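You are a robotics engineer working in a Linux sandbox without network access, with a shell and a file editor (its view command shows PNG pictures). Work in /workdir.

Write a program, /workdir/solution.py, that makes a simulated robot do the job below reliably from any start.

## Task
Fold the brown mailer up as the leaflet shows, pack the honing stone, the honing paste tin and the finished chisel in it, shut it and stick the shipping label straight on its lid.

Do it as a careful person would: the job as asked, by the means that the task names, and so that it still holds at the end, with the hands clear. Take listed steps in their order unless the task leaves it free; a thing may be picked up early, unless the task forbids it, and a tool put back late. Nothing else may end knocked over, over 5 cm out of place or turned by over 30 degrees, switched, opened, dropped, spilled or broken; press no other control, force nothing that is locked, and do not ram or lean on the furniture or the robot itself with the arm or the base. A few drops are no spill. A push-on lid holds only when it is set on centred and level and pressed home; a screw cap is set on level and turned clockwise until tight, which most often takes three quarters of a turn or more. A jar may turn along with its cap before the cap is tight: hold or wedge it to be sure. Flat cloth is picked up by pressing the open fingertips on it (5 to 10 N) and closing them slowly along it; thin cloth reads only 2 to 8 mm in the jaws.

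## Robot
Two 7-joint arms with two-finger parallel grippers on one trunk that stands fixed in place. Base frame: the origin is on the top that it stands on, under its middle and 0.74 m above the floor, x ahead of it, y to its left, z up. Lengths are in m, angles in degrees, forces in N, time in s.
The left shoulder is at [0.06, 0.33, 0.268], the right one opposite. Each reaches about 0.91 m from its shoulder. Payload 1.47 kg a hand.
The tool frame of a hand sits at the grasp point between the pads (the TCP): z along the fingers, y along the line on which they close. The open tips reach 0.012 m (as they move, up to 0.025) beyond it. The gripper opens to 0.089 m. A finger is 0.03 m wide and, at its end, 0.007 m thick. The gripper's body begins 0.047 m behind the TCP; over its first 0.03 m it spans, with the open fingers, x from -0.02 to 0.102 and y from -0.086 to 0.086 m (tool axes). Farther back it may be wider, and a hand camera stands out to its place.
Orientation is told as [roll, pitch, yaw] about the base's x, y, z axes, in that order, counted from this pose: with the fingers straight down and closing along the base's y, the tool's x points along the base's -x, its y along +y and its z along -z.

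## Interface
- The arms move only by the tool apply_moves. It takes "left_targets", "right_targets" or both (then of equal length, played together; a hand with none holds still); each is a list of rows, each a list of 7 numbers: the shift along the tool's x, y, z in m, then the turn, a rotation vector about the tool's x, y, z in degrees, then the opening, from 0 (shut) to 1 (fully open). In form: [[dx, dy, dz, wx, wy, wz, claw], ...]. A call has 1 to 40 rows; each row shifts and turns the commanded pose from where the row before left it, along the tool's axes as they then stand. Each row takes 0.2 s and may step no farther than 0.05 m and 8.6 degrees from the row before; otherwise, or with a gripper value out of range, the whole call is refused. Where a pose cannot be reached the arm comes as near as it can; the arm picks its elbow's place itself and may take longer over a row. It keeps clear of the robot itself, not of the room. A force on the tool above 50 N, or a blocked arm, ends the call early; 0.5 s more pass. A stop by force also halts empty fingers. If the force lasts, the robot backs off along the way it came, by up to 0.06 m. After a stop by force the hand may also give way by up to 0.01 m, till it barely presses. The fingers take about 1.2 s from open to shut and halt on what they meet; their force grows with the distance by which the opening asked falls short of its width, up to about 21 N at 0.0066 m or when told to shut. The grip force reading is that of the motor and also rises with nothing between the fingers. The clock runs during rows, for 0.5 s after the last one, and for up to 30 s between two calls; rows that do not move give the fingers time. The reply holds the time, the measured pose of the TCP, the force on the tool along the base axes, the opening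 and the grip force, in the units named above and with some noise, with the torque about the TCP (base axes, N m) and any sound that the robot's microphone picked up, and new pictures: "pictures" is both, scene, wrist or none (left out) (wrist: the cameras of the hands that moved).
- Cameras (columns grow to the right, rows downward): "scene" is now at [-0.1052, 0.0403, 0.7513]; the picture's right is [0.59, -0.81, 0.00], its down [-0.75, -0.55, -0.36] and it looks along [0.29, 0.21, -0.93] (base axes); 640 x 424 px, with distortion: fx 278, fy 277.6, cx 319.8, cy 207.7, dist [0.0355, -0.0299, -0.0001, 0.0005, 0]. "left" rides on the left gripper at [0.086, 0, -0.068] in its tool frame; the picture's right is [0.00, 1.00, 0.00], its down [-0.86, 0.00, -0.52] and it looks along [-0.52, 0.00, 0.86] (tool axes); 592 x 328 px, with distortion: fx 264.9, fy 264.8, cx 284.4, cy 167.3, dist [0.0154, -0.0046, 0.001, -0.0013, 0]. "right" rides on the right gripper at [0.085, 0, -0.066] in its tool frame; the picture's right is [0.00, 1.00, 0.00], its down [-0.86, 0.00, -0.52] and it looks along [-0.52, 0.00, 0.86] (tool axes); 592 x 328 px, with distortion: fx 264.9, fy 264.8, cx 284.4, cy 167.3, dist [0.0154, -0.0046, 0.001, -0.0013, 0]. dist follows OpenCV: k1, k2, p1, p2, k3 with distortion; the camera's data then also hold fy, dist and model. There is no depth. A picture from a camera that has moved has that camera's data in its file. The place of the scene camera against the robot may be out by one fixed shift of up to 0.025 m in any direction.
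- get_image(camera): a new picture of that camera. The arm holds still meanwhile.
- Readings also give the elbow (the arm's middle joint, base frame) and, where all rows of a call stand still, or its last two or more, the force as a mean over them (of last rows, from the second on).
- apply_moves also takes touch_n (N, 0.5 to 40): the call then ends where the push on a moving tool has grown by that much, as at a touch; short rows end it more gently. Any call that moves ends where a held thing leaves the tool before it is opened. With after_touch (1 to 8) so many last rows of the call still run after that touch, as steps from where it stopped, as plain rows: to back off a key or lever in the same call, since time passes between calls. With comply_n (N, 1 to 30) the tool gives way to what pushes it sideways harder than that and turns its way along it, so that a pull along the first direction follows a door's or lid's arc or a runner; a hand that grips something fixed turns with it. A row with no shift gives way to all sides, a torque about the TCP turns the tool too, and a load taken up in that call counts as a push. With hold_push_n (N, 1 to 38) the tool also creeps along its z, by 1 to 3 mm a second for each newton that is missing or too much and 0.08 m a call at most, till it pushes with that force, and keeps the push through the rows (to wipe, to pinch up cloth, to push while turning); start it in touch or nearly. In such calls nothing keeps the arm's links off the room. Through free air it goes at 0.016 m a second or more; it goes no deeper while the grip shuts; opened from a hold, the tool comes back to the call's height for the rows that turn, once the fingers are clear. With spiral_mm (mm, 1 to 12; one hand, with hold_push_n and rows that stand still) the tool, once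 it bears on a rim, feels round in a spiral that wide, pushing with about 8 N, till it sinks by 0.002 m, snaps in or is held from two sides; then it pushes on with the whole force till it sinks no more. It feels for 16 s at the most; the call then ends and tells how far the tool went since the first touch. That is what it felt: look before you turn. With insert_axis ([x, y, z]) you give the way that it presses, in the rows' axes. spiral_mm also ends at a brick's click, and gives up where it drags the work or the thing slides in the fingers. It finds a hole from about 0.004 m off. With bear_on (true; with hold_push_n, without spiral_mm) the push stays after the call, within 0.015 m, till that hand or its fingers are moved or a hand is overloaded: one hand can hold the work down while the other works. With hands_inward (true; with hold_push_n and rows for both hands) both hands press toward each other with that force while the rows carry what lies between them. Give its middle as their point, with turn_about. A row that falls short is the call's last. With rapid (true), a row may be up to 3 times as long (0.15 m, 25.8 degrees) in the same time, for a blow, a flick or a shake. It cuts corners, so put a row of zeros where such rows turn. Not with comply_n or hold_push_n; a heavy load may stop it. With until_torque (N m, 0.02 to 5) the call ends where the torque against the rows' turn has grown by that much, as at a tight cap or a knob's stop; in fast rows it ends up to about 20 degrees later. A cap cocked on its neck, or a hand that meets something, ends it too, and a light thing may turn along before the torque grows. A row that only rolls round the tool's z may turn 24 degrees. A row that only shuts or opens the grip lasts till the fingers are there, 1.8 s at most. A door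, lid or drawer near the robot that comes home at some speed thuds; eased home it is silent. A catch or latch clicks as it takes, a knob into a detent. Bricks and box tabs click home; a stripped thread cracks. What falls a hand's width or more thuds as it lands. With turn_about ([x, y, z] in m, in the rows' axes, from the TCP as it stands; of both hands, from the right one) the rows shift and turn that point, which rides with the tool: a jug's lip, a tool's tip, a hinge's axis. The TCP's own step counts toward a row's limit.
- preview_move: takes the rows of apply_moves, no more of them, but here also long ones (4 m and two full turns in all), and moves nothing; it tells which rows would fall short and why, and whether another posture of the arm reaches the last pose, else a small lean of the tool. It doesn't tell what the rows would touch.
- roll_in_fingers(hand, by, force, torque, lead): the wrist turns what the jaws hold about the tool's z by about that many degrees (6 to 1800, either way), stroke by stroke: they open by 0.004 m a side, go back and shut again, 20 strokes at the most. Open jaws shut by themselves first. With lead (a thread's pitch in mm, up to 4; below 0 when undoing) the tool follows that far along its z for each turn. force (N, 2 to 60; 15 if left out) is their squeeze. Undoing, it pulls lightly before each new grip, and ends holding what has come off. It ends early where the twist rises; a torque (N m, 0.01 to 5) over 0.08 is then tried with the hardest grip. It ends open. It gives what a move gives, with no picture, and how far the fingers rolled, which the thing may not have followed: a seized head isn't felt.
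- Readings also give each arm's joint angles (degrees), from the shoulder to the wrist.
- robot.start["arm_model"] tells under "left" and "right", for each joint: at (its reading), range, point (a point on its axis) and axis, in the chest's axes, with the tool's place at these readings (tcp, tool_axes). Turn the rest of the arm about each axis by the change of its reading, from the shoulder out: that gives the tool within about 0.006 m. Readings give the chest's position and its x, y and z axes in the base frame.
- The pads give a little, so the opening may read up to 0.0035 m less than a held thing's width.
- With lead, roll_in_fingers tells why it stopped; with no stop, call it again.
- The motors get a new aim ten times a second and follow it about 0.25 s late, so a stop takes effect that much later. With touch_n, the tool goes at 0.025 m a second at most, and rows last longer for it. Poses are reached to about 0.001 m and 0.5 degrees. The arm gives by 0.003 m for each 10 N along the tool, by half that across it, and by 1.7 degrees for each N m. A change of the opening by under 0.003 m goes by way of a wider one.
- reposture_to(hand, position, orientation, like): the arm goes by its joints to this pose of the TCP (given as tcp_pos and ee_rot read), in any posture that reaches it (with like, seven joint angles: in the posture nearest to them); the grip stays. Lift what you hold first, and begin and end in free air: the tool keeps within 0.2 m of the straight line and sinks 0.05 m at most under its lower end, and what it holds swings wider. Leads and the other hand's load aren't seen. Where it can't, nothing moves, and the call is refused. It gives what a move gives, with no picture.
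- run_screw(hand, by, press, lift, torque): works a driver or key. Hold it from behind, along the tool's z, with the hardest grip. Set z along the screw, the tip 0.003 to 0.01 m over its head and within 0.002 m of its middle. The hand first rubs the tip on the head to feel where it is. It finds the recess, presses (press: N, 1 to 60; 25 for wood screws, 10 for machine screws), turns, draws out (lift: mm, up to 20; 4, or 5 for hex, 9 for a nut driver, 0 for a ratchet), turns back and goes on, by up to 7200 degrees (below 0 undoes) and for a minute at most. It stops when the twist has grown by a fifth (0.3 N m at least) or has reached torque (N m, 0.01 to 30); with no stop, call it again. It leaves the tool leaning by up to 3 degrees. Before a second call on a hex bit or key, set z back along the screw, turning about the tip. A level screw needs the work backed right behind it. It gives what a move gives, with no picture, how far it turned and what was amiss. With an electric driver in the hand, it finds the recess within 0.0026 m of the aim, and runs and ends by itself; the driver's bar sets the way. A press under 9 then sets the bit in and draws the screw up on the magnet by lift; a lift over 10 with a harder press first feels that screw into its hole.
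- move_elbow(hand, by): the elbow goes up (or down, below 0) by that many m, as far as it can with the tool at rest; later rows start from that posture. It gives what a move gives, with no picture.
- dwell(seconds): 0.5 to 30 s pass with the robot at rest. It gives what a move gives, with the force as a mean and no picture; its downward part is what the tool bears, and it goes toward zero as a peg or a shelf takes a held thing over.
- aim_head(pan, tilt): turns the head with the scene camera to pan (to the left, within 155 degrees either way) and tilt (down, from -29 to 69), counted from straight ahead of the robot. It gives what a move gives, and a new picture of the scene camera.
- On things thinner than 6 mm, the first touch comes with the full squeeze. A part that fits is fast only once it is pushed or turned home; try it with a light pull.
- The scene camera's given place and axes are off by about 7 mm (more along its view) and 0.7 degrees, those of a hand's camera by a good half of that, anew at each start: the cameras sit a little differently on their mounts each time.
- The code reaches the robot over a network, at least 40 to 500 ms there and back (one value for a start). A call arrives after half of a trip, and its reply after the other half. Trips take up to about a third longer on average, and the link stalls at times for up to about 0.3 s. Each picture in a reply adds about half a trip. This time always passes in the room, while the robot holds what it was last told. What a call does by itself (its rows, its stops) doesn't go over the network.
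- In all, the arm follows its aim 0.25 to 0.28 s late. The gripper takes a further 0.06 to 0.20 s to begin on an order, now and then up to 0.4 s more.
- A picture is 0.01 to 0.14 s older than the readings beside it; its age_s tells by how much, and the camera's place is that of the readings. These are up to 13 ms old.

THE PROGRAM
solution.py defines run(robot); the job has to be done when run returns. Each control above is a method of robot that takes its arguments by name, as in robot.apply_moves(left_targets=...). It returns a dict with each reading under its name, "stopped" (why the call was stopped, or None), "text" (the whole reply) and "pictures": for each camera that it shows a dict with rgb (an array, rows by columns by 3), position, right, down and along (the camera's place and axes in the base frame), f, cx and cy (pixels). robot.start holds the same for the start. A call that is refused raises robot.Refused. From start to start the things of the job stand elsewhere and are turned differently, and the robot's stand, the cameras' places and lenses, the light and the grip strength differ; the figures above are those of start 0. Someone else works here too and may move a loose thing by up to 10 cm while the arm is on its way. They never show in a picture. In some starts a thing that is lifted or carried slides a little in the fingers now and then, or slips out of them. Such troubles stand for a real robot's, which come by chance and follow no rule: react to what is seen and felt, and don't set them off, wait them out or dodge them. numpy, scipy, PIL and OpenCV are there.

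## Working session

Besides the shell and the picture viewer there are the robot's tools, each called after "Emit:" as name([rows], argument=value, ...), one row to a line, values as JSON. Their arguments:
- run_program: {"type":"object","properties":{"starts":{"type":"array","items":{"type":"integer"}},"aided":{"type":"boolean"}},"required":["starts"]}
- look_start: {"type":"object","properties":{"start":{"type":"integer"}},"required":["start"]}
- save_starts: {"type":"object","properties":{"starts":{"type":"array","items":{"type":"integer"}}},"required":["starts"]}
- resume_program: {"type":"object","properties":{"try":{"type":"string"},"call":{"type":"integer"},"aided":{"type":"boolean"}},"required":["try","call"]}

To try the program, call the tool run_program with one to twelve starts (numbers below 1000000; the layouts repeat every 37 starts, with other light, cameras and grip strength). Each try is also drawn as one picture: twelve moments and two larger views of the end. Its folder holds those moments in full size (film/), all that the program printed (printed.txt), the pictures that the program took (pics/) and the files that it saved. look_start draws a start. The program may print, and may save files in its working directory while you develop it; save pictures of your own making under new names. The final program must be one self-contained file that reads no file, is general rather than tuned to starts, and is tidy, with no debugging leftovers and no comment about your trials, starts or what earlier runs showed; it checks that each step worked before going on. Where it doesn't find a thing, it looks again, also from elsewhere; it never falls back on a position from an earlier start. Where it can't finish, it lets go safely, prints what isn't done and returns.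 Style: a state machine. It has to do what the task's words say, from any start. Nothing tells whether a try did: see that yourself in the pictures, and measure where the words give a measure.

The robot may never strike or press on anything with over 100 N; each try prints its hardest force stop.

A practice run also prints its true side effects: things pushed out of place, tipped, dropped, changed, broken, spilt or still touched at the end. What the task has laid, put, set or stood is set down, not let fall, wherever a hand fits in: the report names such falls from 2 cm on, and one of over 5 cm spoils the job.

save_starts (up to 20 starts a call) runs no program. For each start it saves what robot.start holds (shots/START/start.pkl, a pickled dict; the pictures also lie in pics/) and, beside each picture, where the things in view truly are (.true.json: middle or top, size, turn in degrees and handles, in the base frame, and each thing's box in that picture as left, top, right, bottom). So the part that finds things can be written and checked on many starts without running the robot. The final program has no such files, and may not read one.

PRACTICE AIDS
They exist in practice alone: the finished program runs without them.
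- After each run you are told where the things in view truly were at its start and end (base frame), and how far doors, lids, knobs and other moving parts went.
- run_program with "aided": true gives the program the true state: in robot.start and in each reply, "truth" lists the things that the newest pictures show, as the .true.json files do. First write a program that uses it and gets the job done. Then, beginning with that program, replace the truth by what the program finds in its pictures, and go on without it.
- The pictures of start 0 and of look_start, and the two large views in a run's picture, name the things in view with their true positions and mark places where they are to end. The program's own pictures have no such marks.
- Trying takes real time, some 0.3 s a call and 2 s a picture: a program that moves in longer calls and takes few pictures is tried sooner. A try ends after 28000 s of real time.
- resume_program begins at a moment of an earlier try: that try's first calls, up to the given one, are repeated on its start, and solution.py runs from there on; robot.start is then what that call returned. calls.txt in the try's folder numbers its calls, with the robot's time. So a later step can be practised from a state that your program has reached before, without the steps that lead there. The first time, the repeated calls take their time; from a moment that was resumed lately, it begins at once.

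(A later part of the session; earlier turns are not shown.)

```bash
cd /workdir; cat src/c_paths.py src/d_handling.py
```

```text
# ---------------------------------------------------------------- where the hands go on the mailer

def both_sides(folds):
    """Folds by panel; a name that both sides have stands for both."""
    return {name: angle for name in PANELS for kind, angle in folds.items() if kind in (name, name[0])}


STARTED = {"front": 47, "back": 31, "lid": 3}               # how the card comes to rest after each stage
WALLS_UP = both_sides({"front": 89, "back": 66, "lid": 4, "front ear": -30})
EARS_IN = WALLS_UP | both_sides({"back": 55, "front ear": 88, "back ear": 89})
TRAY = EARS_IN | both_sides({"back": 84, "lid": -14, "outer": 90, "top": 84, "inner": 95})
OPEN = TRAY | both_sides({"lid": -17, "wing": 87, "tuck": 52})
SHUT = OPEN | {"back": 87, "lid": 94, "tuck": 90}
SIDE_X = 0.014                      # where along a side wall the fingers work


def on_base(box, side, lean):
    """The hand that holds the base down while the one on that side raises the front wall."""
    return tip_at(box.at(-0.018, (0.008 - 0.001 * lean) * side), tool_axes(side * box.y, -side * box.y, lean), 0)


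def scoop_path(box, side):
    """The outer finger slips under the front wall's edge and lifts it."""
    crease, axes = box.on("base", FRONT, 0.06 * side), tool_axes(-side * box.y, box.x, 25)
    tips = [crease + (WALL + ahead) * box.x + 0.002 * UP for ahead in (0.008, -0.003)]
    tips += [crease + arc(box.x, angle, WALL, CARD / 2) + depth * axes[:, 2] for angle, depth in
             ((14, 0.007), (22, 0.008), (30, 0.01), (40, 0.014), (50, 0.021), (58, 0.028), (63, 0.033))]
    return [tip_at(tip, axes, 0.33, box.x) for tip in tips]


def on_front_wall(box, side, angle, grip=0.0):
    """A hand that has the front wall, at that angle, between its fingers."""
    return tip_at(box.on("base", FRONT, 0.06 * side) + arc(box.x, angle, 0.03),
                  tool_axes(-side * box.y, box.x, 90 - angle), grip)


def base_lifted(box, side, tilt):
    """That hand, as it tips the base up about the back crease."""
    place, axes, grip = turned(on_front_wall(box, side, 65 - tilt * 2 / 3), box.on("base", BACK, 0), turn(-box.y, tilt))
    return place + 0.003 * sin(tilt) * UP, axes, grip


def on_flat_lid(box, side):
    return tip_at(box.at(-0.15, 0.07 * side, 0.005), tool_axes(side * box.y, side * box.y, 12), 0)


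def on_flat_side(box, side):
    return tip_at(box.at(0.01, 0.185 * side), tool_axes(box.x, side * box.y, 39), 0)


def front_path(box, side):
    """A finger lays the front wall over the base; the last waypoint is that of a firm crease."""
    rows = np.vstack([keyframes([(min(box.folds["front"] - 10, 70), 0.036), (85, 0.046), (120, 0.05), (140, 0.054)], 16), (160, 0.055)])
    return [box.folded({"front": angle}).against("front", FRONT + reach, 0.088 * side, tool_axes(box.x)) for angle, reach in rows]


def back_path(box, side):
    """A finger lifts the lid by that wing, and slides down it to lay the back wall over the base."""
    axes, rest, way = tool_axes(side * box.y), box.folds["back"], []
    for back, lid, reach, y in keyframes([(rest - 8, box.folds["lid"] - 3, 0.115, 0.131), ((rest + 85) / 2, 13, 0.146, 0.131),
                                          (85, 17, 0.15, 0.131), (107, 20, 0.14, 0.126), (120, 12, 0.1, 0.104),
                                          (131, 4, 0.066, 0.088), (142, 0, 0.054, 0.085)], 25):
        name = ("wing", side) if y > WING + 0.007 else "lid" if reach > WALL else "back"
        way.append(box.folded({"back": back, "lid": lid}).against(name, BACK - reach, y * side, axes))
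    return way


def holding(box, side, angle, grip=0.0):
    """The hand on that side when it holds the front wall, at that angle, out of the other hand's way."""
    return tip_at(box.on("base", FRONT, 0.03 * side) + arc(box.x, angle, 0.024),
                  turn(box.y, 90 - angle) @ tool_axes(side * box.y, side * box.y, 22), grip)


def carrying_path(grip, box, goal):
    """A hand with that grip on the mailer slides it to goal."""
    return [moved(turned(grip, box.centre, turn(UP, (goal.facing - box.facing) * part)), (goal.centre - box.centre) * part)
            for part in np.linspace(0, 1, 6)]


def ear_path(box, end, side):
    """A finger turns an ear right round; at the back the hand leans out of the way of the lid and its wing."""
    name, way = ("front ear" if end > 0 else "back ear", side), []
    table = [(0, 90, 14), (168, 90, 14)] if end > 0 else [(0, 90, 47), (45, 90, 44), (88, 85, 30), (132, 75, 18), (176, 60, 16)]
    for angle, bearing, lean in keyframes(table, 21):
        axes = tool_axes(box.x, cos(bearing) * box.x + sin(bearing) * side * box.y, lean)
        way.append(box.folded({name: angle}).against(name, end * 0.087, side * (EAR + 0.04), axes))
    behind = 0.014 + 0.057 * sin(max(0, -box.folds[name]))
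    return [(way[0][0] + end * behind * box.x, *way[0][1:])] + way


def on_back_ear(box, side, back, grip=0.0):
    """A hand that has that ear between its fingers, with the back wall at that angle."""
    bent = box.folded({"back": back, ("back ear", side): 90})
    rotation = bent.frame(("back ear", side))[0]
    axes = framed(side * rotation[:, 1], rotation[:, 0]) @ turn(EY, -22)
    return tip_at(bent.on(("back ear", side), BACK - 0.02, side * (EAR + 0.033)), axes, grip)


def under_side(box, side):
    return tip_at(box.at(SIDE_X, side * (SIDE_REACH - 0.019), 0.02), tool_axes(box.x, side * box.y, 45), 0)


def side_path(box, side):
    """The inner finger lifts the side, lays it over the ears and rolls its end down, while the outer one backs the wall."""
    way, inward = [], -side * box.y
    for outer, top, inner, reach, lean, grip in keyframes([
            (14, 6, 6, 0.04, 45, 0), (50, 8, 8, 0.04, 42, 0), (88, 10, 10, 0.04, 32, 0.3),
            (91, 45, 15, 0.041, 30, 0.72), (91, 70, 20, 0.041, 26, 0.72)], 21):
        bent = box.folded({("outer", side): outer, ("top", side): top, ("inner", side): inner})
        way.append(bent.against(("inner", side), SIDE_X, side * (INNER + reach), tool_axes(box.x, -inward, lean), grip, inward))
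    for down, reach, lean in keyframes([(8, 0.043, 24), (28, 0.048, 17), (48, 0.053, 8), (66, 0.057, 0)], 16):
        bent = box.folded({("outer", side): 90, ("top", side): 90, ("inner", side): down})
        tip = bent.on(("inner", side), SIDE_X, side * (INNER + reach), -CARD / 2)
        grip = (SIDE + CARD / 2 - side * box.local(tip)[1]) / cos(lean) / SPAN
        way.append(tip_at(tip, tool_axes(box.x, -inward, lean), grip, inward))
    return way


def on_side_wall(box, side, grip=0.1):
    """A hand that has a rolled side between its fingers."""
    return tip_at(box.at(SIDE_X, side * EAR, 0.011), tool_axes(box.x), grip)


def on_side_top(box, side):
    return tip_at(box.at(SIDE_X, side * EAR, 0.066), tool_axes(box.x, side * box.y, 10), 0)


def lid_back_path(box, side):
    return [box.folded({"lid": angle}).against("tuck", -0.278, 0.045 * side, tool_axes(box.x), face=1)
            for angle in np.linspace(box.folds["lid"] + 8, -42, 9)]


def on_wing(box, side, lid, angle, grip=0.0):
    bent = box.folded({"lid": lid, ("wing", side): angle})
    rotation = bent.frame(("wing", side))[0]
    return tip_at(bent.on(("wing", side), -0.198, side * 0.132), framed(side * rotation[:, 1], rotation[:, 0]) @ turn(EY, -12), grip)


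def pinch_path(box, side):
    """From the side, one finger lays the wing against the lid while the other comes to back the lid."""
    way, lid = [], box.frame("lid")[0]
    normal, axes = lid[:, 2], framed(side * box.y, lid[:, 0]) @ turn(EY, -55)
    for angle, spare in keyframes([(box.folds["wing", side] - 14, 0.014), (90, 0.012), (125, 0.004), (160, 0)], 13):
        place = box.folded({("wing", side): angle}).against(("wing", side), -0.198, side * (WING + 0.039), axes, 0.4, normal)[0]
        pad = place + tip_offset(axes, 0.4, normal)
        way.append(tip_at(pad, axes, ((pad - box.on("lid", LID, 0, -CARD / 2)) @ normal + spare) / SPAN, normal))
    return way


def on_tuck(box, side, lid, angle, grip=0.0):
    bent = box.folded({"lid": lid, "tuck": angle})
    return tip_at(bent.on("tuck", TUCK - 0.027, side * 0.03), framed(side * box.y, bent.frame("tuck")[0][:, 0]), grip)


def tuck_path(box, side, table, count):
    """A fingertip leads the tuck. Rows of the table: the lid's slope, the tuck's fold, the hand's lean."""
    return [box.folded({"lid": 180 - box.folds["back"] - slope, "tuck": tuck}).against(
                "tuck", TUCK - 0.035, 0.01 * side, tool_axes(side * box.y, box.x, lean), 0.47, box.x)
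            for slope, tuck, lean in keyframes(table, count)]


def lowering_path(box, side):
    rest, tuck = 180 - box.folds["back"] - box.folds["lid"], box.folds["tuck"]
    return tuck_path(box, side, [(rest + 6, tuck - 8, 0), (min(86, rest - 8), tuck + 10, 5), (min(58, rest - 12), 76, 14)], 11)


def entering_path(box, side, spare):
    """On from there till the tuck's edge is behind the front wall, with the finger by spare farther in than it need be."""
    slope = 180 - box.folds["back"] - box.folds["lid"]
    way = tuck_path(box.folded({"back": 90}), side, [(slope + 1, 80, 14), (min(43, slope + 1), 99, 21), (31, 109, 30), (20, 103, 28)], 16)
    return [moved(pose, -spare * part * box.x) for pose, part in zip(way, np.interp(range(16), (0, 8, 12, 15), (0, 1, 1, 0.4)))]


def on_lid(box, side, slope, lean, grip):
    """The same hand, as its other finger bears on the lid."""
    return box.folded({"back": 90, "lid": 90 - slope}).against(
        "lid", TUCK + 0.03, 0.01 * side, tool_axes(side * box.y, box.x, lean), grip, -box.x)


def backstop(box, side, behind):
    """Open fingers behind the back wall, which keep the tray from sliding."""
    return tip_at(box.at(BACK - 0.015 - behind, 0.022 * side, 0.042), tool_axes(-box.x, -box.x + side * box.y, 17), 0.7)


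# ---------------------------------------------------------------- holding and letting go

class Handling:
    """Keeps track of what each hand is at, so that it can always get away."""

    def engage(self, hand, kind, opening=None, back=0.06):
        self.busy[hand] = (kind, opening, back)

    def holds(self, hand, kind):
        return hand in self.busy and self.busy[hand][0] == kind

    def let_go(self, *hands):
        for hand in hands:
            if hand in self.busy:
                _, opening, back = self.busy.pop(hand)
                if opening is not None:
                    self.rig.set_grip(hand, opening)
                self.rig.load[hand] = np.zeros((0, 3))
                self.rig.withdraw(hand, back)

    def stand_by(self, *hands):
        """Takes hands out of the way, to where their cameras watch the mailer."""
        for hand in hands:
            self.let_go(hand)
            centre = self.box.centre
            post = view(vec(max(centre[0], 0.3), centre[1], 0.06), 52 * side_of(hand), 0.37, 47)
            if np.linalg.norm(post[0] - self.rig.aim[hand][0]) > 0.04:
                try:
                    self.note_obstacles()
                    self.rig.travel(hand, post)
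                except NoWay:
                    self.go(hand, parked(hand))

    def go(self, hand, waypoint, then=(), carrying=False):
        """Takes a hand through free air; the other one makes way if it must and can."""
        self.note_obstacles()
        try:
            self.rig.travel(hand, waypoint, then, carrying)
        except NoWay:
            if other(hand) in self.busy:
                raise
            self.rig.travel(other(hand), parked(other(hand)))
            self.rig.travel(hand, waypoint, then, carrying)

    def reach(self, hand, kind, way, opening=None, back=0.06):
        """Brings a hand to the start of the way on which it is to work on something."""
        self.let_go(hand)
        self.go(hand, way[0], way[1:])
        self.engage(hand, kind, opening, back)

    def grasp(self, hand, kind, way, opening=0.3):
        """Takes hold of the card at the start of that way, coming along the fingers."""
        self.reach(hand, kind, [backed(way[0], 0.04), *way], opening, 0.07)
        if self.rig.move(hand, way[:1], touch_n=9):
            raise Failed("a finger landed on the " + kind)
        self.rig.set_grip(hand, 0)
        if self.rig.width(hand) < 0.0015:
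            raise Failed("the " + kind + " was not caught")

    def hold_down(self, hand, kind, waypoint, force, bias=0.0):
        if not self.holds(hand, kind):
            self.reach(hand, kind, [moved(waypoint, 0.018 * UP), waypoint], back=0.05)
            self.rig.press(hand, force, bias)

    def carry(self, hand, goal):
        """Slides the mailer over the table to goal, by the grip that this hand has on it."""
        way = carrying_path(self.rig.aim[hand], self.box, goal)
        self.rig.move(hand, [moved(pose, 0.0025 * UP) for pose in way] + way[-1:], step=0.02, swing=4)
        self.box = self.box.moved(goal.centre, goal.facing)
        self.look()

    def bring(self, stage, side=None):
        """Sees that the mailer stands where that stage of the work has room; with side, that hand ends holding
        its front wall."""
        goal, box = self.places[stage][0], self.box
        astray = np.linalg.norm(goal.centre - box.centre) > 0.022 or abs(goal.facing - box.facing) > 6
        if side is None and not astray:
            return
        grips = [hand for hand in HANDS if self.holds(hand, "front wall") or (side is None and self.holds(hand, "side wall"))]
        hand = near_hand(side) if side else grips[0] if grips else min(HANDS, key=lambda hand: self.awkwardness(
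            hand, carrying_path(holding(box, side_of(hand), 89), box, goal), self.rig.surroundings(self.feeder_points()), 0.02)[0].max())
        self.stand_by(other(hand))
        if hand not in grips:
            self.let_go(hand)
            box = self.look()
            self.grasp(hand, "front wall", carrying_path(holding(box, side_of(hand), box.folds["front"], 0.4), box, goal), 0.4)
            self.look()
        if astray:
            self.carry(hand, goal)
```

```bash
cd /workdir; cat src/e_fold.py src/k_job.py src/i_seeing.py
```

```text
# ---------------------------------------------------------------- folding

EAR_SET = 74                        # an ear that rests at this fold lets its side come up
WING_SET = 78                       # and a wing at this fold goes into the tray
ROLLED_WIDTH = 0.0112               # of a side between the fingers, with its tabs in their slots
SEATED_HEIGHT = 0.0695              # of the fingertips on a side that is home


class Folding:
    """The steps of the leaflet up to the open tray."""

    def pry(self, hand, crease, outward):
        """Bends up the front wall as it lies flat: the flank of the shut fingers presses on its cut edge and takes it along."""
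        rig = self.rig
        start = tip_at(crease + (WALL + 0.021) * outward + 0.011 * UP, tool_axes(outward), 0)
        self.reach(hand, "edge", [start, moved(start, 0.03 * UP - 0.035 * outward)], back=0.03)
        rig.shift(hand, -0.0135 * UP, touch_n=2, step=0.004)
        floor = rig.pose(hand)[0][2]
        for _ in range(6):
            before = rig.pose(hand)[0]
            hover = rig.aim[hand][0] + (floor + 0.0004 - before[2]) * UP
            felt = rig.move(hand, [(hover,), (hover - 0.009 * outward,)], touch_n=2.5, step=0.002)
            if felt and (before - rig.pose(hand)[0]) @ outward < 0.0012:
                break
        else:
            raise Failed("the edge of the card was not felt")
        for force in (8, 13):
            rig.push(hand, STILL * 3, -outward - 0.2 * UP, force)
        seated = rig.aim[hand][0] - arc(outward, 0, WALL)
        rig.push(hand, [(seated + arc(outward, a, WALL),) for a in np.linspace(4, 40, 10)], -arc(outward, 13, 1), 13)
        rig.shift(hand, arc(outward, 0, WALL + 0.012) - arc(outward, 40, WALL) * vec(1, 1, 0), step=0.015)

    def raise_front_wall(self):
        rig, side = self.rig, self.front_side
        hand, holder = near_hand(side), near_hand(-side)
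        self.stand_by(hand)
        self.hold_down(holder, "base", on_base(self.box, side, self.base_lean), 26, 6 * self.box.x)
        box = self.look()
        if box.folds["front"] < 10:
            self.pry(hand, box.on("base", FRONT, 0.028 * side), box.x)
            box = self.look({"front": 16})
            if box.folds["front"] < 8:
                raise Failed("the front wall did not come up")
        way = scoop_path(box, side)
        self.reach(hand, "front wall", way + carrying_path(on_front_wall(box, side, 65), box, self.places["lift"][0]), 0.3)
        rig.move(hand, way[1:2] + STILL, step=0.005)
        rig.move(hand, way[2:], step=0.01)
        rig.move(hand, [on_front_wall(box, side, 65, 0.2)], step=0.004)
        rig.set_grip(hand, 0)
        if rig.width(hand) < 0.0015:
            raise Failed("the front wall was not caught")
        self.box = box.folded({"front": 65})
        self.stand_by(holder)
        self.look({"front": 65})

    def start_back_wall(self):
        """Breaks the back crease: the base is tipped up by its front wall while the lid is held flat."""
        rig, side = self.rig, self.front_side
        hand, holder = near_hand(side), near_hand(-side)
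        self.stand_by(holder)
        if not self.holds(hand, "front wall"):
            self.grasp(hand, "front wall", [on_front_wall(self.box, side, self.box.folds["front"], 0.4)])
            rig.move(hand, [on_front_wall(self.box, side, 65)])
            self.look({"front": 65})
        self.bring("lift", side)
        box = self.box
        rig.move(hand, [on_front_wall(box, side, angle) for angle in (72, 80, 88, 95, 102, 94, 86, 78, 70, 65)])
        self.reach(holder, "lid", [backed(on_flat_lid(box, -side), 0.015)], back=0.2)
        rig.move(holder, [on_flat_lid(box, -side)], step=0.005)
        rig.move(hand, [base_lifted(box, side, tilt) for tilt in (*np.linspace(0, 90, 16), *np.linspace(90, 42, 7))])
        self.let_go(holder)
        rig.move(hand, [base_lifted(box, side, tilt) for tilt in np.linspace(42, 0, 7)])
        self.stand_by(holder)
        self.look(STARTED | {"front": 65})
        self.bring("walls")
        self.let_go(hand)
        self.look(STARTED)

    def hold_blank(self):
        """Holds the blank down by one side. Gives that side and the free hand."""
        self.bring("walls")
        side = self.places["walls"][1]
        if not self.holds(near_hand(side), "side"):
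            self.stand_by(near_hand(-side))
            self.hold_down(near_hand(side), "side", on_flat_side(self.look(), side), 18)
        self.look()
        return side, near_hand(-side)

    def crease_front_wall(self):
        """Lays the wall right over and presses its crease, so that it stays upright."""
        side, hand = self.hold_blank()
        rig, way = self.rig, front_path(self.box, side)
        self.reach(hand, "wall", way)
        rig.move(hand, way[:-1], step=0.015)
        for force in (20, 27, 31, 35, 38):
            short = way[-1][0] - rig.pose(hand)[0]
            if short[2] > -0.002:
                break
            rig.push(hand, STILL * 4, short * vec(1, 1, 0) + 2 * short[2] * UP, force)
        rig.move(hand, way[-2:4:-1])
        self.stand_by(hand)
        self.look(both_sides({"front": 90, "front ear": -34}))

    def raise_back_wall(self):
        side, hand = self.hold_blank()
        rig, box = self.rig, self.box
        way = back_path(box, side)
        self.reach(hand, "wall", way, back=0.03)
        rig.move(hand, way[:21], step=0.02)
        rig.move(hand, way[21:], step=0.01)
        rig.move(hand, way[20:3:-1], step=0.03)
        self.let_go(other(hand))
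        rig.shift(hand, -0.02 * box.x)
        self.box = box.folded({"back": 69, "lid": 11})
        self.stand_by(other(hand), hand)
        self.look({"back": 69, "lid": 11})

    def fold_ears(self, side):
        rig, hand = self.rig, near_hand(side)
        self.bring(("ears", side), -side)
        for end, name in ((-1, ("back ear", side)), (1, ("front ear", side))):
            if self.box.folds[name] < EAR_SET:
                way = ear_path(self.box, end, side)
                self.reach(hand, "ear", [backed(way[0], 0.05), *way], back=0.065)
                rig.move(hand, way + STILL, step=0.02)
                rig.move(hand, way[:-10:-1])
                self.let_go(hand)
                self.look({name: 88, "back": 55})

    def take_back_ear(self, side):
        """Draws the back wall upright by that ear."""
        rig, hand, box = self.rig, near_hand(side), self.box
        way = [on_back_ear(box, side, back) for back in np.linspace(box.folds["back"], 84, 7)]
        self.grasp(hand, "back ear", [on_back_ear(box, side, box.folds["back"], 0.33), *way], 0.33)
        rig.move(hand, way)
        self.look({"back": 84})

    def bend_lid_back(self, side):
        """Makes room above the tray."""
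        hand, way = near_hand(side), lid_back_path(self.box, side)
        self.reach(hand, "lid", way, back=0.04)
        self.rig.move(hand, way + way[-2::-1], step=0.03)
        self.let_go(hand)
        self.look({"lid": -14})

    def fold_side(self, side):
        """The other hand holds the back wall upright for the first side, and the first side for the second."""
        rig, hand, holder = self.rig, near_hand(side), near_hand(-side)
        self.bring("sides")
        if not self.holds(holder, "side wall"):
            self.stand_by(hand, holder)
            self.look()
            if self.is_rolled(-side):
                self.grasp(holder, "side wall", [on_side_wall(self.box, -side, 0.35)])
            else:
                self.take_back_ear(-side)
        if self.is_rolled(-side) and self.box.folds["lid"] > -7:
            self.bend_lid_back(side)
        box = self.box
        way = side_path(box, side)
        if box.folds["outer", side] < 15:
            below = under_side(box, side)
            self.reach(hand, "side", [moved(below, 0.03 * side * box.y + 0.004 * UP), *way])
            lift = [turned(rig.aim[holder], box.on("base", 0, -side * SIDE), turn(side * box.x, tilt)) for tilt in np.linspace(0, 10, 6)]
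            rig.move(holder, lift)
            rig.move(hand, [below], step=0.015)
            rig.together({holder: lift[::-1], hand: [(below[0] + (way[0][0] - below[0]) * part,) for part in np.linspace(0, 1, 6) ** 2]})
        else:
            first = int(np.clip((box.folds["outer", side] - 30) / 7.3, 0, 6))
            way[:first] = way[first:first + 1] * first
            self.reach(hand, "side", way)
        rig.move(hand, way[:11], step=0.02)
        self.engage(hand, "side", 0.72, 0.08)
        box = self.look({("outer", side): 89, ("top", side): 10, ("inner", side): 10})
        way = side_path(box, side)
        if rig.move(hand, way[11:], step=0.015, touch_n=18):
            raise Failed("a side would not roll in")
        shut = on_side_wall(box, side)
        rig.move(hand, [(way[-1][0] + (shut[0] - way[-1][0]) * part, None, way[-1][2] * (1 - part))
                        for part in (0.2, 0.4, 0.6, 0.8, 1)] + STILL * 3)
        self.engage(hand, "side wall", 0.3, 0.075)
        for force in (8, 14, 20):
            if rig.width(hand) > ROLLED_WIDTH:
                rig.push(hand, STILL * 6, side * box.y, force)
        if rig.width(hand) > ROLLED_WIDTH:
            raise Failed("the tabs of a side did not reach their slots")
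        self.box = box.folded({("outer", side): 90, ("top", side): 74, ("inner", side): 106})
        if not self.is_rolled(-side):
            self.let_go(holder)
            rig.lift_elbow(hand)
        self.look()

    def is_rolled(self, side):
        return self.box.folds["outer", side] > 80 and self.box.folds["top", side] + self.box.folds["inner", side] > 160

    def hold_tray(self, side, stage):
        """Presses on the top of that side, which also takes its tabs home."""
        hand = near_hand(side)
        self.bring(stage)
        if not self.holds(hand, "side top"):
            if not self.holds(other(hand), "side wall") and not self.holds(other(hand), "side top"):
                self.stand_by(other(hand))
            self.let_go(hand)
            self.hold_down(hand, "side top", on_side_top(self.look(), side), 22)
            if self.rig.tip(hand)[2] > SEATED_HEIGHT:
                raise Failed("a side would not go home")
            self.box = self.box.folded({("top", side): 84, ("inner", side): 95})
            self.stand_by(other(hand))
        return self.look()

    def fold_wing(self, side):
        rig, hand, box = self.rig, near_hand(side), self.hold_tray(-side, ("wing", side))
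        name, upright = ("wing", side), 90 - box.folds["back"]
        if box.folds[name] < 45:
            way = [on_wing(box, side, upright, angle) for angle in (*np.linspace(box.folds[name], 125, 17), *np.linspace(125, 68, 8))]
            self.grasp(hand, "wing", [on_wing(box, side, (box.folds["lid"] + upright) / 2, box.folds[name], 0.55), *way])
            rig.move(hand, way)
            self.let_go(hand)
            box = self.look({name: 64, "lid": -4})
        way = pinch_path(box, side)
        self.reach(hand, "wing", [moved(way[0], 0.03 * side * box.y), *way], 0.6, 0.03)
        rig.move(hand, way + STILL * 4, step=0.01)
        rig.move(hand, way[:1:-1] + [(way[0][0] + 0.02 * side * box.y,)])
        self.box = box.folded({name: 87})
        self.stand_by(hand)
        self.look({name: 87, "lid": -6})

    def fold_tuck(self):
        side = self.places["tuck"][1]
        rig, hand, box = self.rig, near_hand(side), self.hold_tray(-side, "tuck")
        lid, tuck = box.folds["lid"], box.folds["tuck"]
        way = [on_tuck(box, side, *at) for at in (*keyframes([(lid, tuck + 10), (-48, 55), (-52, 104)], 15),
                                                  *keyframes([(-52, 104), (-20, 55)], 6))]
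        self.grasp(hand, "tuck", [on_tuck(box, side, lid, tuck + (90 - box.folds["back"] - lid) / 2, 0.6), *way])
        rig.move(hand, way)
        self.box = box.folded({"lid": -17, "tuck": 52})
        self.stand_by(hand, other(hand))
        self.look({"lid": -17, "tuck": 52})


# ---------------------------------------------------------------- the job

class Job(Handling, Seeing, Room, Folding, Packing, Labelling):
    """A state machine: what the cameras show of the mailer and the things decides the next step."""

    def __init__(self, robot):
        self.rig = Rig(robot)
        self.busy, self.items, self.places, self.costs, self.tries = {}, {}, {}, {}, {}
        self.box = self.label = self.feeder = self.table = None
        self.label_state = "on its feeder"

    def stages_left(self):
        """The stages from the one that is due on. What is folded tells how far the work has come."""
        folds, stages = self.box.folds, list(STAGES)
        ears = {side: min(folds["front ear", side], folds["back ear", side]) >= EAR_SET for side in SIDES}
        if all(self.is_rolled(side) for side in SIDES):
            done = [True] * 5 + [folds["wing", 1] >= WING_SET, folds["wing", -1] >= WING_SET, folds["tuck"] >= 38]
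        elif any(self.is_rolled(side) for side in SIDES):
            done = [True] * 4
        else:
            done = [folds["back"] >= 18, folds["front"] > 78 and folds["back"] > 45, ears[1], ears[-1]]
        return stages[-1:] if folds["lid"] >= 80 else stages[(done + [False]).index(False):]

    def is_packed(self, name):
        return (np.abs(self.box.local(self.items[name].centre)[:2]) < (0.055, 0.095)).all()

    def next_step(self):
        """The step that is due, with its arguments, or None when the job is done."""
        if not self.places:
            return (self.survey,)
        folds, stages = self.box.folds, self.stages_left()
        if len(stages) > 1 and not any(self.holds(hand, "side wall") for hand in HANDS):
            name = self.in_the_way(stages)
            if name:
                return self.shift_aside, name
        stage = stages[0]
        if stage == "lift":
            return (self.raise_front_wall if folds["front"] < 35 else self.start_back_wall,)
        if stage == "walls":
            return (self.crease_front_wall if folds["front"] <= 78 else self.raise_back_wall,)
        if stage == "sides":
            first = self.places[stage][1]
            return self.fold_side, -first if self.is_rolled(first) else first
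        if stage == "tuck":
            return (self.fold_tuck,)
        if stage != "finish":
            return self.fold_ears if stage[0] == "ears" else self.fold_wing, stage[1]
        if folds["lid"] < 80:
            for name in ITEMS:
                if not self.is_packed(name):
                    blocked = name == CHISEL and self.box.local(self.items[STONE].centre)[0] > -0.034
                    return (self.push_stone_back,) if blocked else (self.pack, name)
            return (self.shut,)
        return {"on its feeder": (self.stick_label,), "laid": (self.press_label,), "pressed": None}[self.label_state]

    def run(self):
        while step := self.next_step():
            name = (step[0].__name__, *step[1:])
            self.tries[name] = self.tries.get(name, 0) + 1
            if self.tries[name] > self.MOST_TRIES:
                print("not done:", *name)
                break
            try:
                self.begin(name)
                step[0](*step[1:])
            except Failed as trouble:
                print("trouble:", trouble)
                self.recover()
        self.stand_by(*HANDS)

    def recover(self):
        self.let_go(*reversed(self.busy))
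        self.stand_by(*HANDS)
        self.look()
class Seeing:
    MOST_TRIES = 2
    def begin(self, name): pass
```

```bash
cd /workdir; cat src/f_room.py src/h_label.py
```

```text
# ---------------------------------------------------------------- finding room on the table

def stage_poses(stage, side, label_side):
    """For a mailer at the origin: the mailer, the points of it that must be on the table, and the most
    telling moments of that stage, each with the waypoints of one hand or both."""
    own, far, flat = near_hand(side), near_hand(-side), Mailer((0, 0), 0)
    if stage == "lift":
        moments = [{own: base_lifted(flat, side, tilt), far: on_flat_lid(flat, -side)} for tilt in (0, 90)]
        return flat.folded({"front": 65}), [(-0.04, 0.1), (-0.04, -0.1)], moments + [{own: on_front_wall(flat, side, 102)}]
    if stage == "walls":
        box, holder = flat.folded(STARTED), on_flat_side(flat, side)
        moments = [{own: holder, far: pose} for pose in front_path(box, side)[::16] + back_path(box, side)[::8]]
        return box, [(0.025, 0.19 * side), (0.03, 0)], moments
    if stage == "sides":
        box, tray = flat.folded(EARS_IN), flat.folded(TRAY)
        moments = [{far: on_back_ear(box, -side, 55, 0.33)}]
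        moments += [{far: on_back_ear(box, -side, 84), own: pose} for pose in [under_side(box, side)] + side_path(box, side)[18::18]]
        moments += [{own: on_side_wall(box, side), far: pose} for pose in
                    [under_side(box, -side)] + side_path(box, -side)[18::18] + lid_back_path(tray, -side)[::4]]
        return box, [(0.02, 0.1), (0.02, -0.1)], moments
    if stage in ("tuck", ("wing", side)):
        box = flat.folded(TRAY)
        poses = [on_tuck(box, side, -6, 0), on_tuck(box, side, -52, 104)] if stage == "tuck" else [
            on_wing(box, side, 0, 0), on_wing(box, side, 6, 125), pinch_path(box.folded({("wing", side): 64}), side)[0]]
        return box, [(0.035, -0.105 * side), (0.01, 0.105 * side)], [{far: on_side_top(box, -side), own: pose} for pose in poses]
    if stage == "finish":
        box = flat.folded(OPEN)
        moments = [{own: lowering_path(box, side)[0]}]
        moments += [{far: backstop(box, -side, 0.02), own: pose} for pose in (lowering_path(box, side)[-1], on_lid(box, side, 0, 12, 0.65))]
        moments += [{near_hand(label_side): pose, near_hand(-label_side): on_laid_label(box, -label_side)}
                    for pose in (laying_path(box, label_side)[-1], off_label(box, label_side))]
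        return box, [(0.05, 0.06), (0.05, -0.06)], moments
    box = flat.folded(WALLS_UP)
    moments = [{far: holding(box, -side, 89), own: pose} for pose in ear_path(box, -1, side)[::7] + ear_path(box, 1, side)[::21]]
    return box, [(0.03, 0)], moments


STAGES = {"lift": SIDES, "walls": SIDES, ("ears", 1): (1,), ("ears", -1): (-1,), "sides": SIDES,
          ("wing", 1): (1,), ("wing", -1): (-1,), "tuck": SIDES, "finish": SIDES}


class Room:
    """Works out where on the table each stage of the work is done, and where things can wait."""

    def feeder_points(self):
        centre, facing = self.feeder
        top = spread(np.array([(0.05, 0.06), (0.05, -0.06), (-0.095, -0.06), (-0.095, 0.06)]), 0.015)
        return np.vstack([np.c_[top, np.full(len(top), z)] for z in (0, -0.035, -0.07)]) @ turn(UP, facing).T + centre

    def standing_points(self):
        points = self.box.points()
        return points[points[:, 2] > 0.01]

    def note_obstacles(self):
        self.rig.keep_off(self.box.points(), self.feeder_points(), *(item.points() for item in self.items.values()))

    def awkwardness(self, hand, waypoints, about, margin, swivel=0):
        """A cost for each waypoint, which is nought where the arm is at ease and has room; and the arm's balls."""
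        arm = self.rig.arms[hand]
        joints, off = arm.natural(np.array([pose[0] for pose in waypoints]), np.array([pose[1] for pose in waypoints]), swivel)
        centres, radii = balls = arm.balls(joints, waypoints[0][2])
        gaps = (about.query(centres[:, :-UPPER_ARM_BALLS], distance_upper_bound=0.1)[0] - radii[:-UPPER_ARM_BALLS]).min(1)
        ease, wrist, elbow = arm.ease(joints, balls, self.rig.edge), np.degrees(joints[:, 5]), np.degrees(joints[:, 3])
        costs = 10 * (off > 0.003) + 3 * np.maximum(0, 0.06 - ease) + 40 * np.maximum(0, 0.012 - ease) + 40 * np.maximum(0, margin - gaps)
        return costs + 0.01 * np.maximum(0, 15 - wrist) + 0.004 * np.maximum(0, 70 - elbow), balls

    def rate(self, stage, side, poses):
        """For each pose of the mailer: how awkward that stage would be there, and the points that it takes up
        just above the table."""
        box, feet, moments = stage_poses(stage, side, self.label_side)
        about, card = self.rig.surroundings(self.feeder_points()), box.points(0.03)
        turns = Rotation.from_euler("z", poses[:, 2:], degrees=True).as_matrix()
        costs = 40 * np.maximum(0, placed(np.c_[feet, np.zeros(len(feet))], poses)[..., 0].max(1) - self.table[0])
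        costs += 40 * np.maximum(0, 0.015 - self.feeder_tree.query(placed(card, poses), distance_upper_bound=0.1)[0].min(1))
        costs += 40 * np.maximum(0, 0.012 - trunk_gap(placed(card, poses)).min(1))
        low, worst = [card[card[:, 2] < 0.035]], np.zeros(len(poses))
        for moment in moments:
            balls = []
            for hand, (place, axes, grip) in moment.items():
                cost, hull = self.awkwardness(hand, [(at[0], rotation @ axes, grip) for at, rotation in zip(placed(place[None], poses), turns)],
                                              about, 0.015)
                worst, fingers = np.maximum(worst, cost), place + hand_points(grip)[::7] @ axes.T
                balls.append(hull)
                low.append(fingers[fingers[:, 2] < 0.035])
            if len(balls) == 2:
                links = [balls_gap((a[0][:, HAND_BALLS + 3:], a[1][HAND_BALLS + 3:]), b) for a, b in (balls, balls[::-1])]
                worst = np.maximum(worst, 30 * np.maximum(0, 0.003 - balls_gap(*balls)) + 8 * np.maximum(0, 0.05 - np.min(links, 0)))
        return costs + worst, np.vstack(low)

    def plan_places(self):
        """Picks the hands that start on the front wall and take the label, then a place and a side for each stage."""
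        box, fixed = self.box, self.rig.surroundings()
        self.feeder_tree = spatial.cKDTree(self.feeder_points())
        reaching = {side: self.awkwardness(near_hand(side), [on_label(self.label, side, 5, 0, 0.2, out) for out in (0, 0.05)], fixed, 0.01)
                    for side in SIDES}
        self.label_side = min(SIDES, key=lambda side: reaching[side][0].max() - 0.05 * side)
        starts = {side: min((self.rate_start(side, lean), lean) for lean in (0, 8, 14, 20, 26)) for side in SIDES}
        ahead = min(self.table[0] - 0.03, 0.39)
        poses = np.array([(x, y, facing) for x in {max(ahead, 0.365), ahead, ahead - 0.025, ahead - 0.05, ahead - 0.08}
                          for y in np.arange(-0.24, 0.25, 0.04) if self.table[1] + 0.15 < y < self.table[2] - 0.15
                          for facing in range(-30, 31, 10)])
        items = [spatial.cKDTree(item.points()[:, :2]) for item in self.items.values()]
        blank, last, self.zones = Mailer((0, 0), 0, {"front": 65}).points(0.04), vec(*box.centre[:2], box.facing), {}
        for number, (stage, sides) in enumerate(STAGES.items()):
            costs, lows = zip(*(self.rate(stage, side, poses) for side in sides))
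            costs = np.array(costs) + 0.001 * np.abs(poses[:, 2])
            costs += np.linalg.norm((poses - last) * vec(1, 1, 0.002), axis=1) * 0.5
            costs += (np.abs(poses - last).max(1) > 0.001) * (0.15 if number > 4 else 0.02)
            swept = lows[0] if number > 4 else blank
            swept = np.concatenate([placed(swept, last + (poses - last) * part) for part in (0.33, 0.67)], 1)
            narrow = min(0.015, self.feeder_tree.query(placed(blank, last[None]))[0].min() - 0.002)
            costs += 40 * np.maximum(0, narrow - self.feeder_tree.query(swept, distance_upper_bound=0.1)[0].min(1))
            taken = [np.concatenate([placed(low, poses), swept], 1)[..., :2] for low in lows]
            costs += [sum(0.07 * (item.query(zone, distance_upper_bound=0.1)[0].min(1) < 0.02) for item in items) + np.zeros(len(poses))
                      for zone in taken]
            if stage == "lift":
                costs += [[starts[side][0]] for side in sides]
            if stage == "finish":
                hull = reaching[self.label_side][1]
                card = placed(Mailer((0, 0), 0, SHUT).points(0.03), poses), np.zeros(1)
                costs += 30 * np.maximum(0, 0.02 - balls_gap(card, (hull[0].reshape(-1, 3), np.tile(hull[1], 2))))
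            side, best = np.unravel_index(costs.argmin(), costs.shape)
            self.costs[stage] = costs.min()
            last = poses[best]
            self.places[stage] = Mailer(last[:2], last[2]), sides[side]
            self.zones[stage] = taken[side][best]
            items = [item for item in items if item.query(self.zones[stage])[0].min() >= 0.02]
        self.front_side = self.places["lift"][1]
        self.base_lean = starts[self.front_side][1]

    def rate_start(self, side, lean):
        """How awkward it would be to raise the front wall with the hand of that side, the other leaning that much."""
        box, about = self.box, self.rig.surroundings(self.feeder_points())
        edge = tip_at(box.at(FRONT + 0.055, 0.028 * side, 0.04), tool_axes(box.x), 0)
        work, balls = self.awkwardness(near_hand(side), [edge, on_front_wall(box, side, 65)], about, 0.01)
        hold, hull = self.awkwardness(near_hand(-side), [on_base(box, side, lean)], about, 0.01)
        return work.max() + hold[0] + 30 * max(0, 0.003 - balls_gap(balls, hull).min()) + 0.008 * lean

    def zone(self, stages):
        """What the mailer takes up now, and with the fingers in these stages."""
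        front = self.box.folded({"front": 0}).at(FRONT + WALL + 0.02, np.linspace(-0.09, 0.09, 7)[:, None])
        return spatial.cKDTree(np.vstack([self.box.points()[:, :2], front[:, :2] if self.box.folds["front"] < 35 else np.zeros((0, 2)),
                                          *(self.zones[stage] for stage in stages)]))

    def in_the_way(self, stages):
        """The name of an item that lies in the way of these stages, or None."""
        zone = self.zone(stages)
        gaps = {name: zone.query(item.points()[:, :2])[0].min() for name, item in self.items.items()}
        return min(gaps, key=gaps.get) if min(gaps.values()) < 0.017 else None

    def depots(self, item):
        """Free places for an item: on the table, and clear of the work that is left and of everything else."""
        zone = self.zone(self.stages_left())
        rest = spatial.cKDTree(np.vstack([self.feeder_points()] + [thing.points() for thing in self.items.values() if thing.name != item.name])[:, :2])
        poses = np.array([(x, y, facing) for x in np.arange(0.06, self.table[0], 0.025) for y in np.arange(self.table[1], self.table[2], 0.025)
                          for facing in range(0, 360, 45)])
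        points = placed(Item(item.name, (0, 0, 0), 0).points(), poses)
        free = ((points[..., 0] < self.table[0] - 0.012) & (points[..., 1] > self.table[1] + 0.012) & (points[..., 1] < self.table[2] - 0.012)
                & (trunk_gap(points) > 0.02)).all(1)
        poses, points = poses[free], points[free, :, :2]
        room = np.minimum(zone.query(points, distance_upper_bound=0.1)[0].min(1) - 0.032, rest.query(points, distance_upper_bound=0.1)[0].min(1) - 0.04)
        poses = poses[room > 0]
        return [Item(item.name, (x, y, 0), facing) for x, y, facing in poses[::len(poses) // 300 + 1]]


# ---------------------------------------------------------------- the label

LABEL, LABEL_HEIGHT = 0.1, 0.075
BEND = LABEL / 6                    # from the label's middle to where its gripped end bends
BITE = 0.0183                       # from there to the fingertips
CORNER = 0.042                      # from its middle line to the fingers' middle
LABEL_SPOT = (-0.003, 0.025)        # where its middle belongs on the lid
LID_TOP = 0.0645


def on_label(label, side, pitch, roll=0.0, grip=0.0, out=0.0):
    """The hand of that side at a corner of the label's free end. The label is given by its middle and heading."""
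    centre, ahead = label[0], level(label[1])
    aside = side * np.cross(UP, ahead)
    tip = centre + BEND * ahead + CORNER * aside + arc(ahead, pitch, BITE + out) + 0.0008 * UP
    return turned(tip_at(tip, tool_axes(aside, ahead, 90 - pitch), grip), centre + BEND * aside, turn(side * ahead, roll))


def laying_path(box, side):
    """The label's far edge meets the lid first; then the rest is lowered on to it."""
    edge = box.at(LABEL_SPOT[0] - LABEL / 2, LABEL_SPOT[1] + side * CORNER, LID_TOP + 0.001)
    return [tip_at(edge + arc(box.x, chord, reach), tool_axes(side * box.y, box.x, 90 - pitch), 0) for chord, pitch, reach in
            keyframes([(76, 70, 0.085), (55, 58, 0.085), (32, 48, 0.0842), (8.3, 40, 0.0816)], 16)]


def off_label(box, side):
    return moved(laying_path(box, side)[-1], 0.032 * box.x + 0.008 * UP)[:2] + (0.08,)


def on_laid_label(box, side):
    """The hand of that side, as it keeps the label down while the other one lets go."""
    return tip_at(box.at(LABEL_SPOT[0] - 0.017, LABEL_SPOT[1] + 0.005 * side, LID_TOP),
                  tool_axes(side * box.y, side * box.y - 0.6 * box.x, 15), 0)


class Labelling:
    """Takes the label off its feeder and sticks it on the lid."""

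    def take_label(self):
        """Peels it from one corner."""
        rig, side = self.rig, self.label_side
        hand = near_hand(side)
        self.stand_by(other(hand))
        self.let_go(hand)
        self.go(hand, view(self.label[0], self.label[1], 0.2, 45))
        label = self.find_label(hand)
        place, axes, grip = on_label(label, side, 5, grip=0.2, out=0.035)
        self.reach(hand, "label", [(place + 0.025 * UP + 0.01 * level(label[1]), axes, grip), on_label(label, side, 22, 18)], 0.2)
        rig.move(hand, [(place - 0.003 * UP,), on_label(label, side, 5, grip=0.2)], step=0.015)
        rig.set_grip(hand, 0)
        rig.move(hand, [on_label(label, side, *at) for at in ((12, 4), (18, 10), (22, 18))] + STILL, swing=3)
        place, axes, _ = on_label(label, side, 25)
        if rig.move(hand, [(place + 0.025 * UP, axes)], step=0.004, touch_n=8):
            raise Failed("the label would not peel")
        rig.move(hand, [(place + 0.12 * UP, on_label(label, side, 45)[1])], step=0.02)
        rig.load[hand] = np.array([(x, 0, z) for x in (-0.08, -0.04, 0) for z in (0.06, 0.1)])

    def stick_label(self):
        rig, side = self.rig, self.label_side
        hand, helper = near_hand(side), near_hand(-side)
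        self.take_label()
        box = self.look()
        way = laying_path(box, side)
        self.go(hand, moved(way[0], 0.03 * UP), way + [off_label(box, side)])
        self.find_label(hand)
        rig.move(hand, way[:1] + STILL * 2, step=0.005)
        rig.move(hand, way[1:], step=0.008)
        rig.load[hand] = np.zeros((0, 3))
        self.hold_down(helper, "label", on_laid_label(box, -side), 12)
        rig.set_grip(hand, 0.08)
        rig.move(hand, [off_label(box, side)], step=0.004)
        self.engage(hand, "air")
        self.let_go(hand, helper)
        self.stand_by(hand)
        self.find_label(hand)
        self.label_state = "laid"

    def press_label(self):
        """Dabs it all over, so that no part of it can be pushed into a fold."""
        rig, box = self.rig, self.box
        hand = near_hand(-self.label_side)
        self.stand_by(other(hand))
        axes, rows = tool_axes(box.x), (-1, 0, 1)
        spots = [self.label[0] * vec(1, 1, 0) + LABEL / 3 * (row * box.x + place * (1 - 2 * (row % 2)) * box.y) + LID_TOP * UP
                 for row in rows for place in rows]
        self.reach(hand, "label", [tip_at(spot + 0.02 * UP, axes, 0) for spot in spots])
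        for spot in spots:
            rig.move(hand, [(rig.aim[hand][0] + 0.012 * UP,), tip_at(spot + 0.007 * UP, axes, 0)])
            rig.shift(hand, -0.017 * UP, step=0.003, touch_n=9)
        self.let_go(hand)
        self.stand_by(hand)
        self.label_state = "pressed"
        self.find_label(hand)
        self.look()
```

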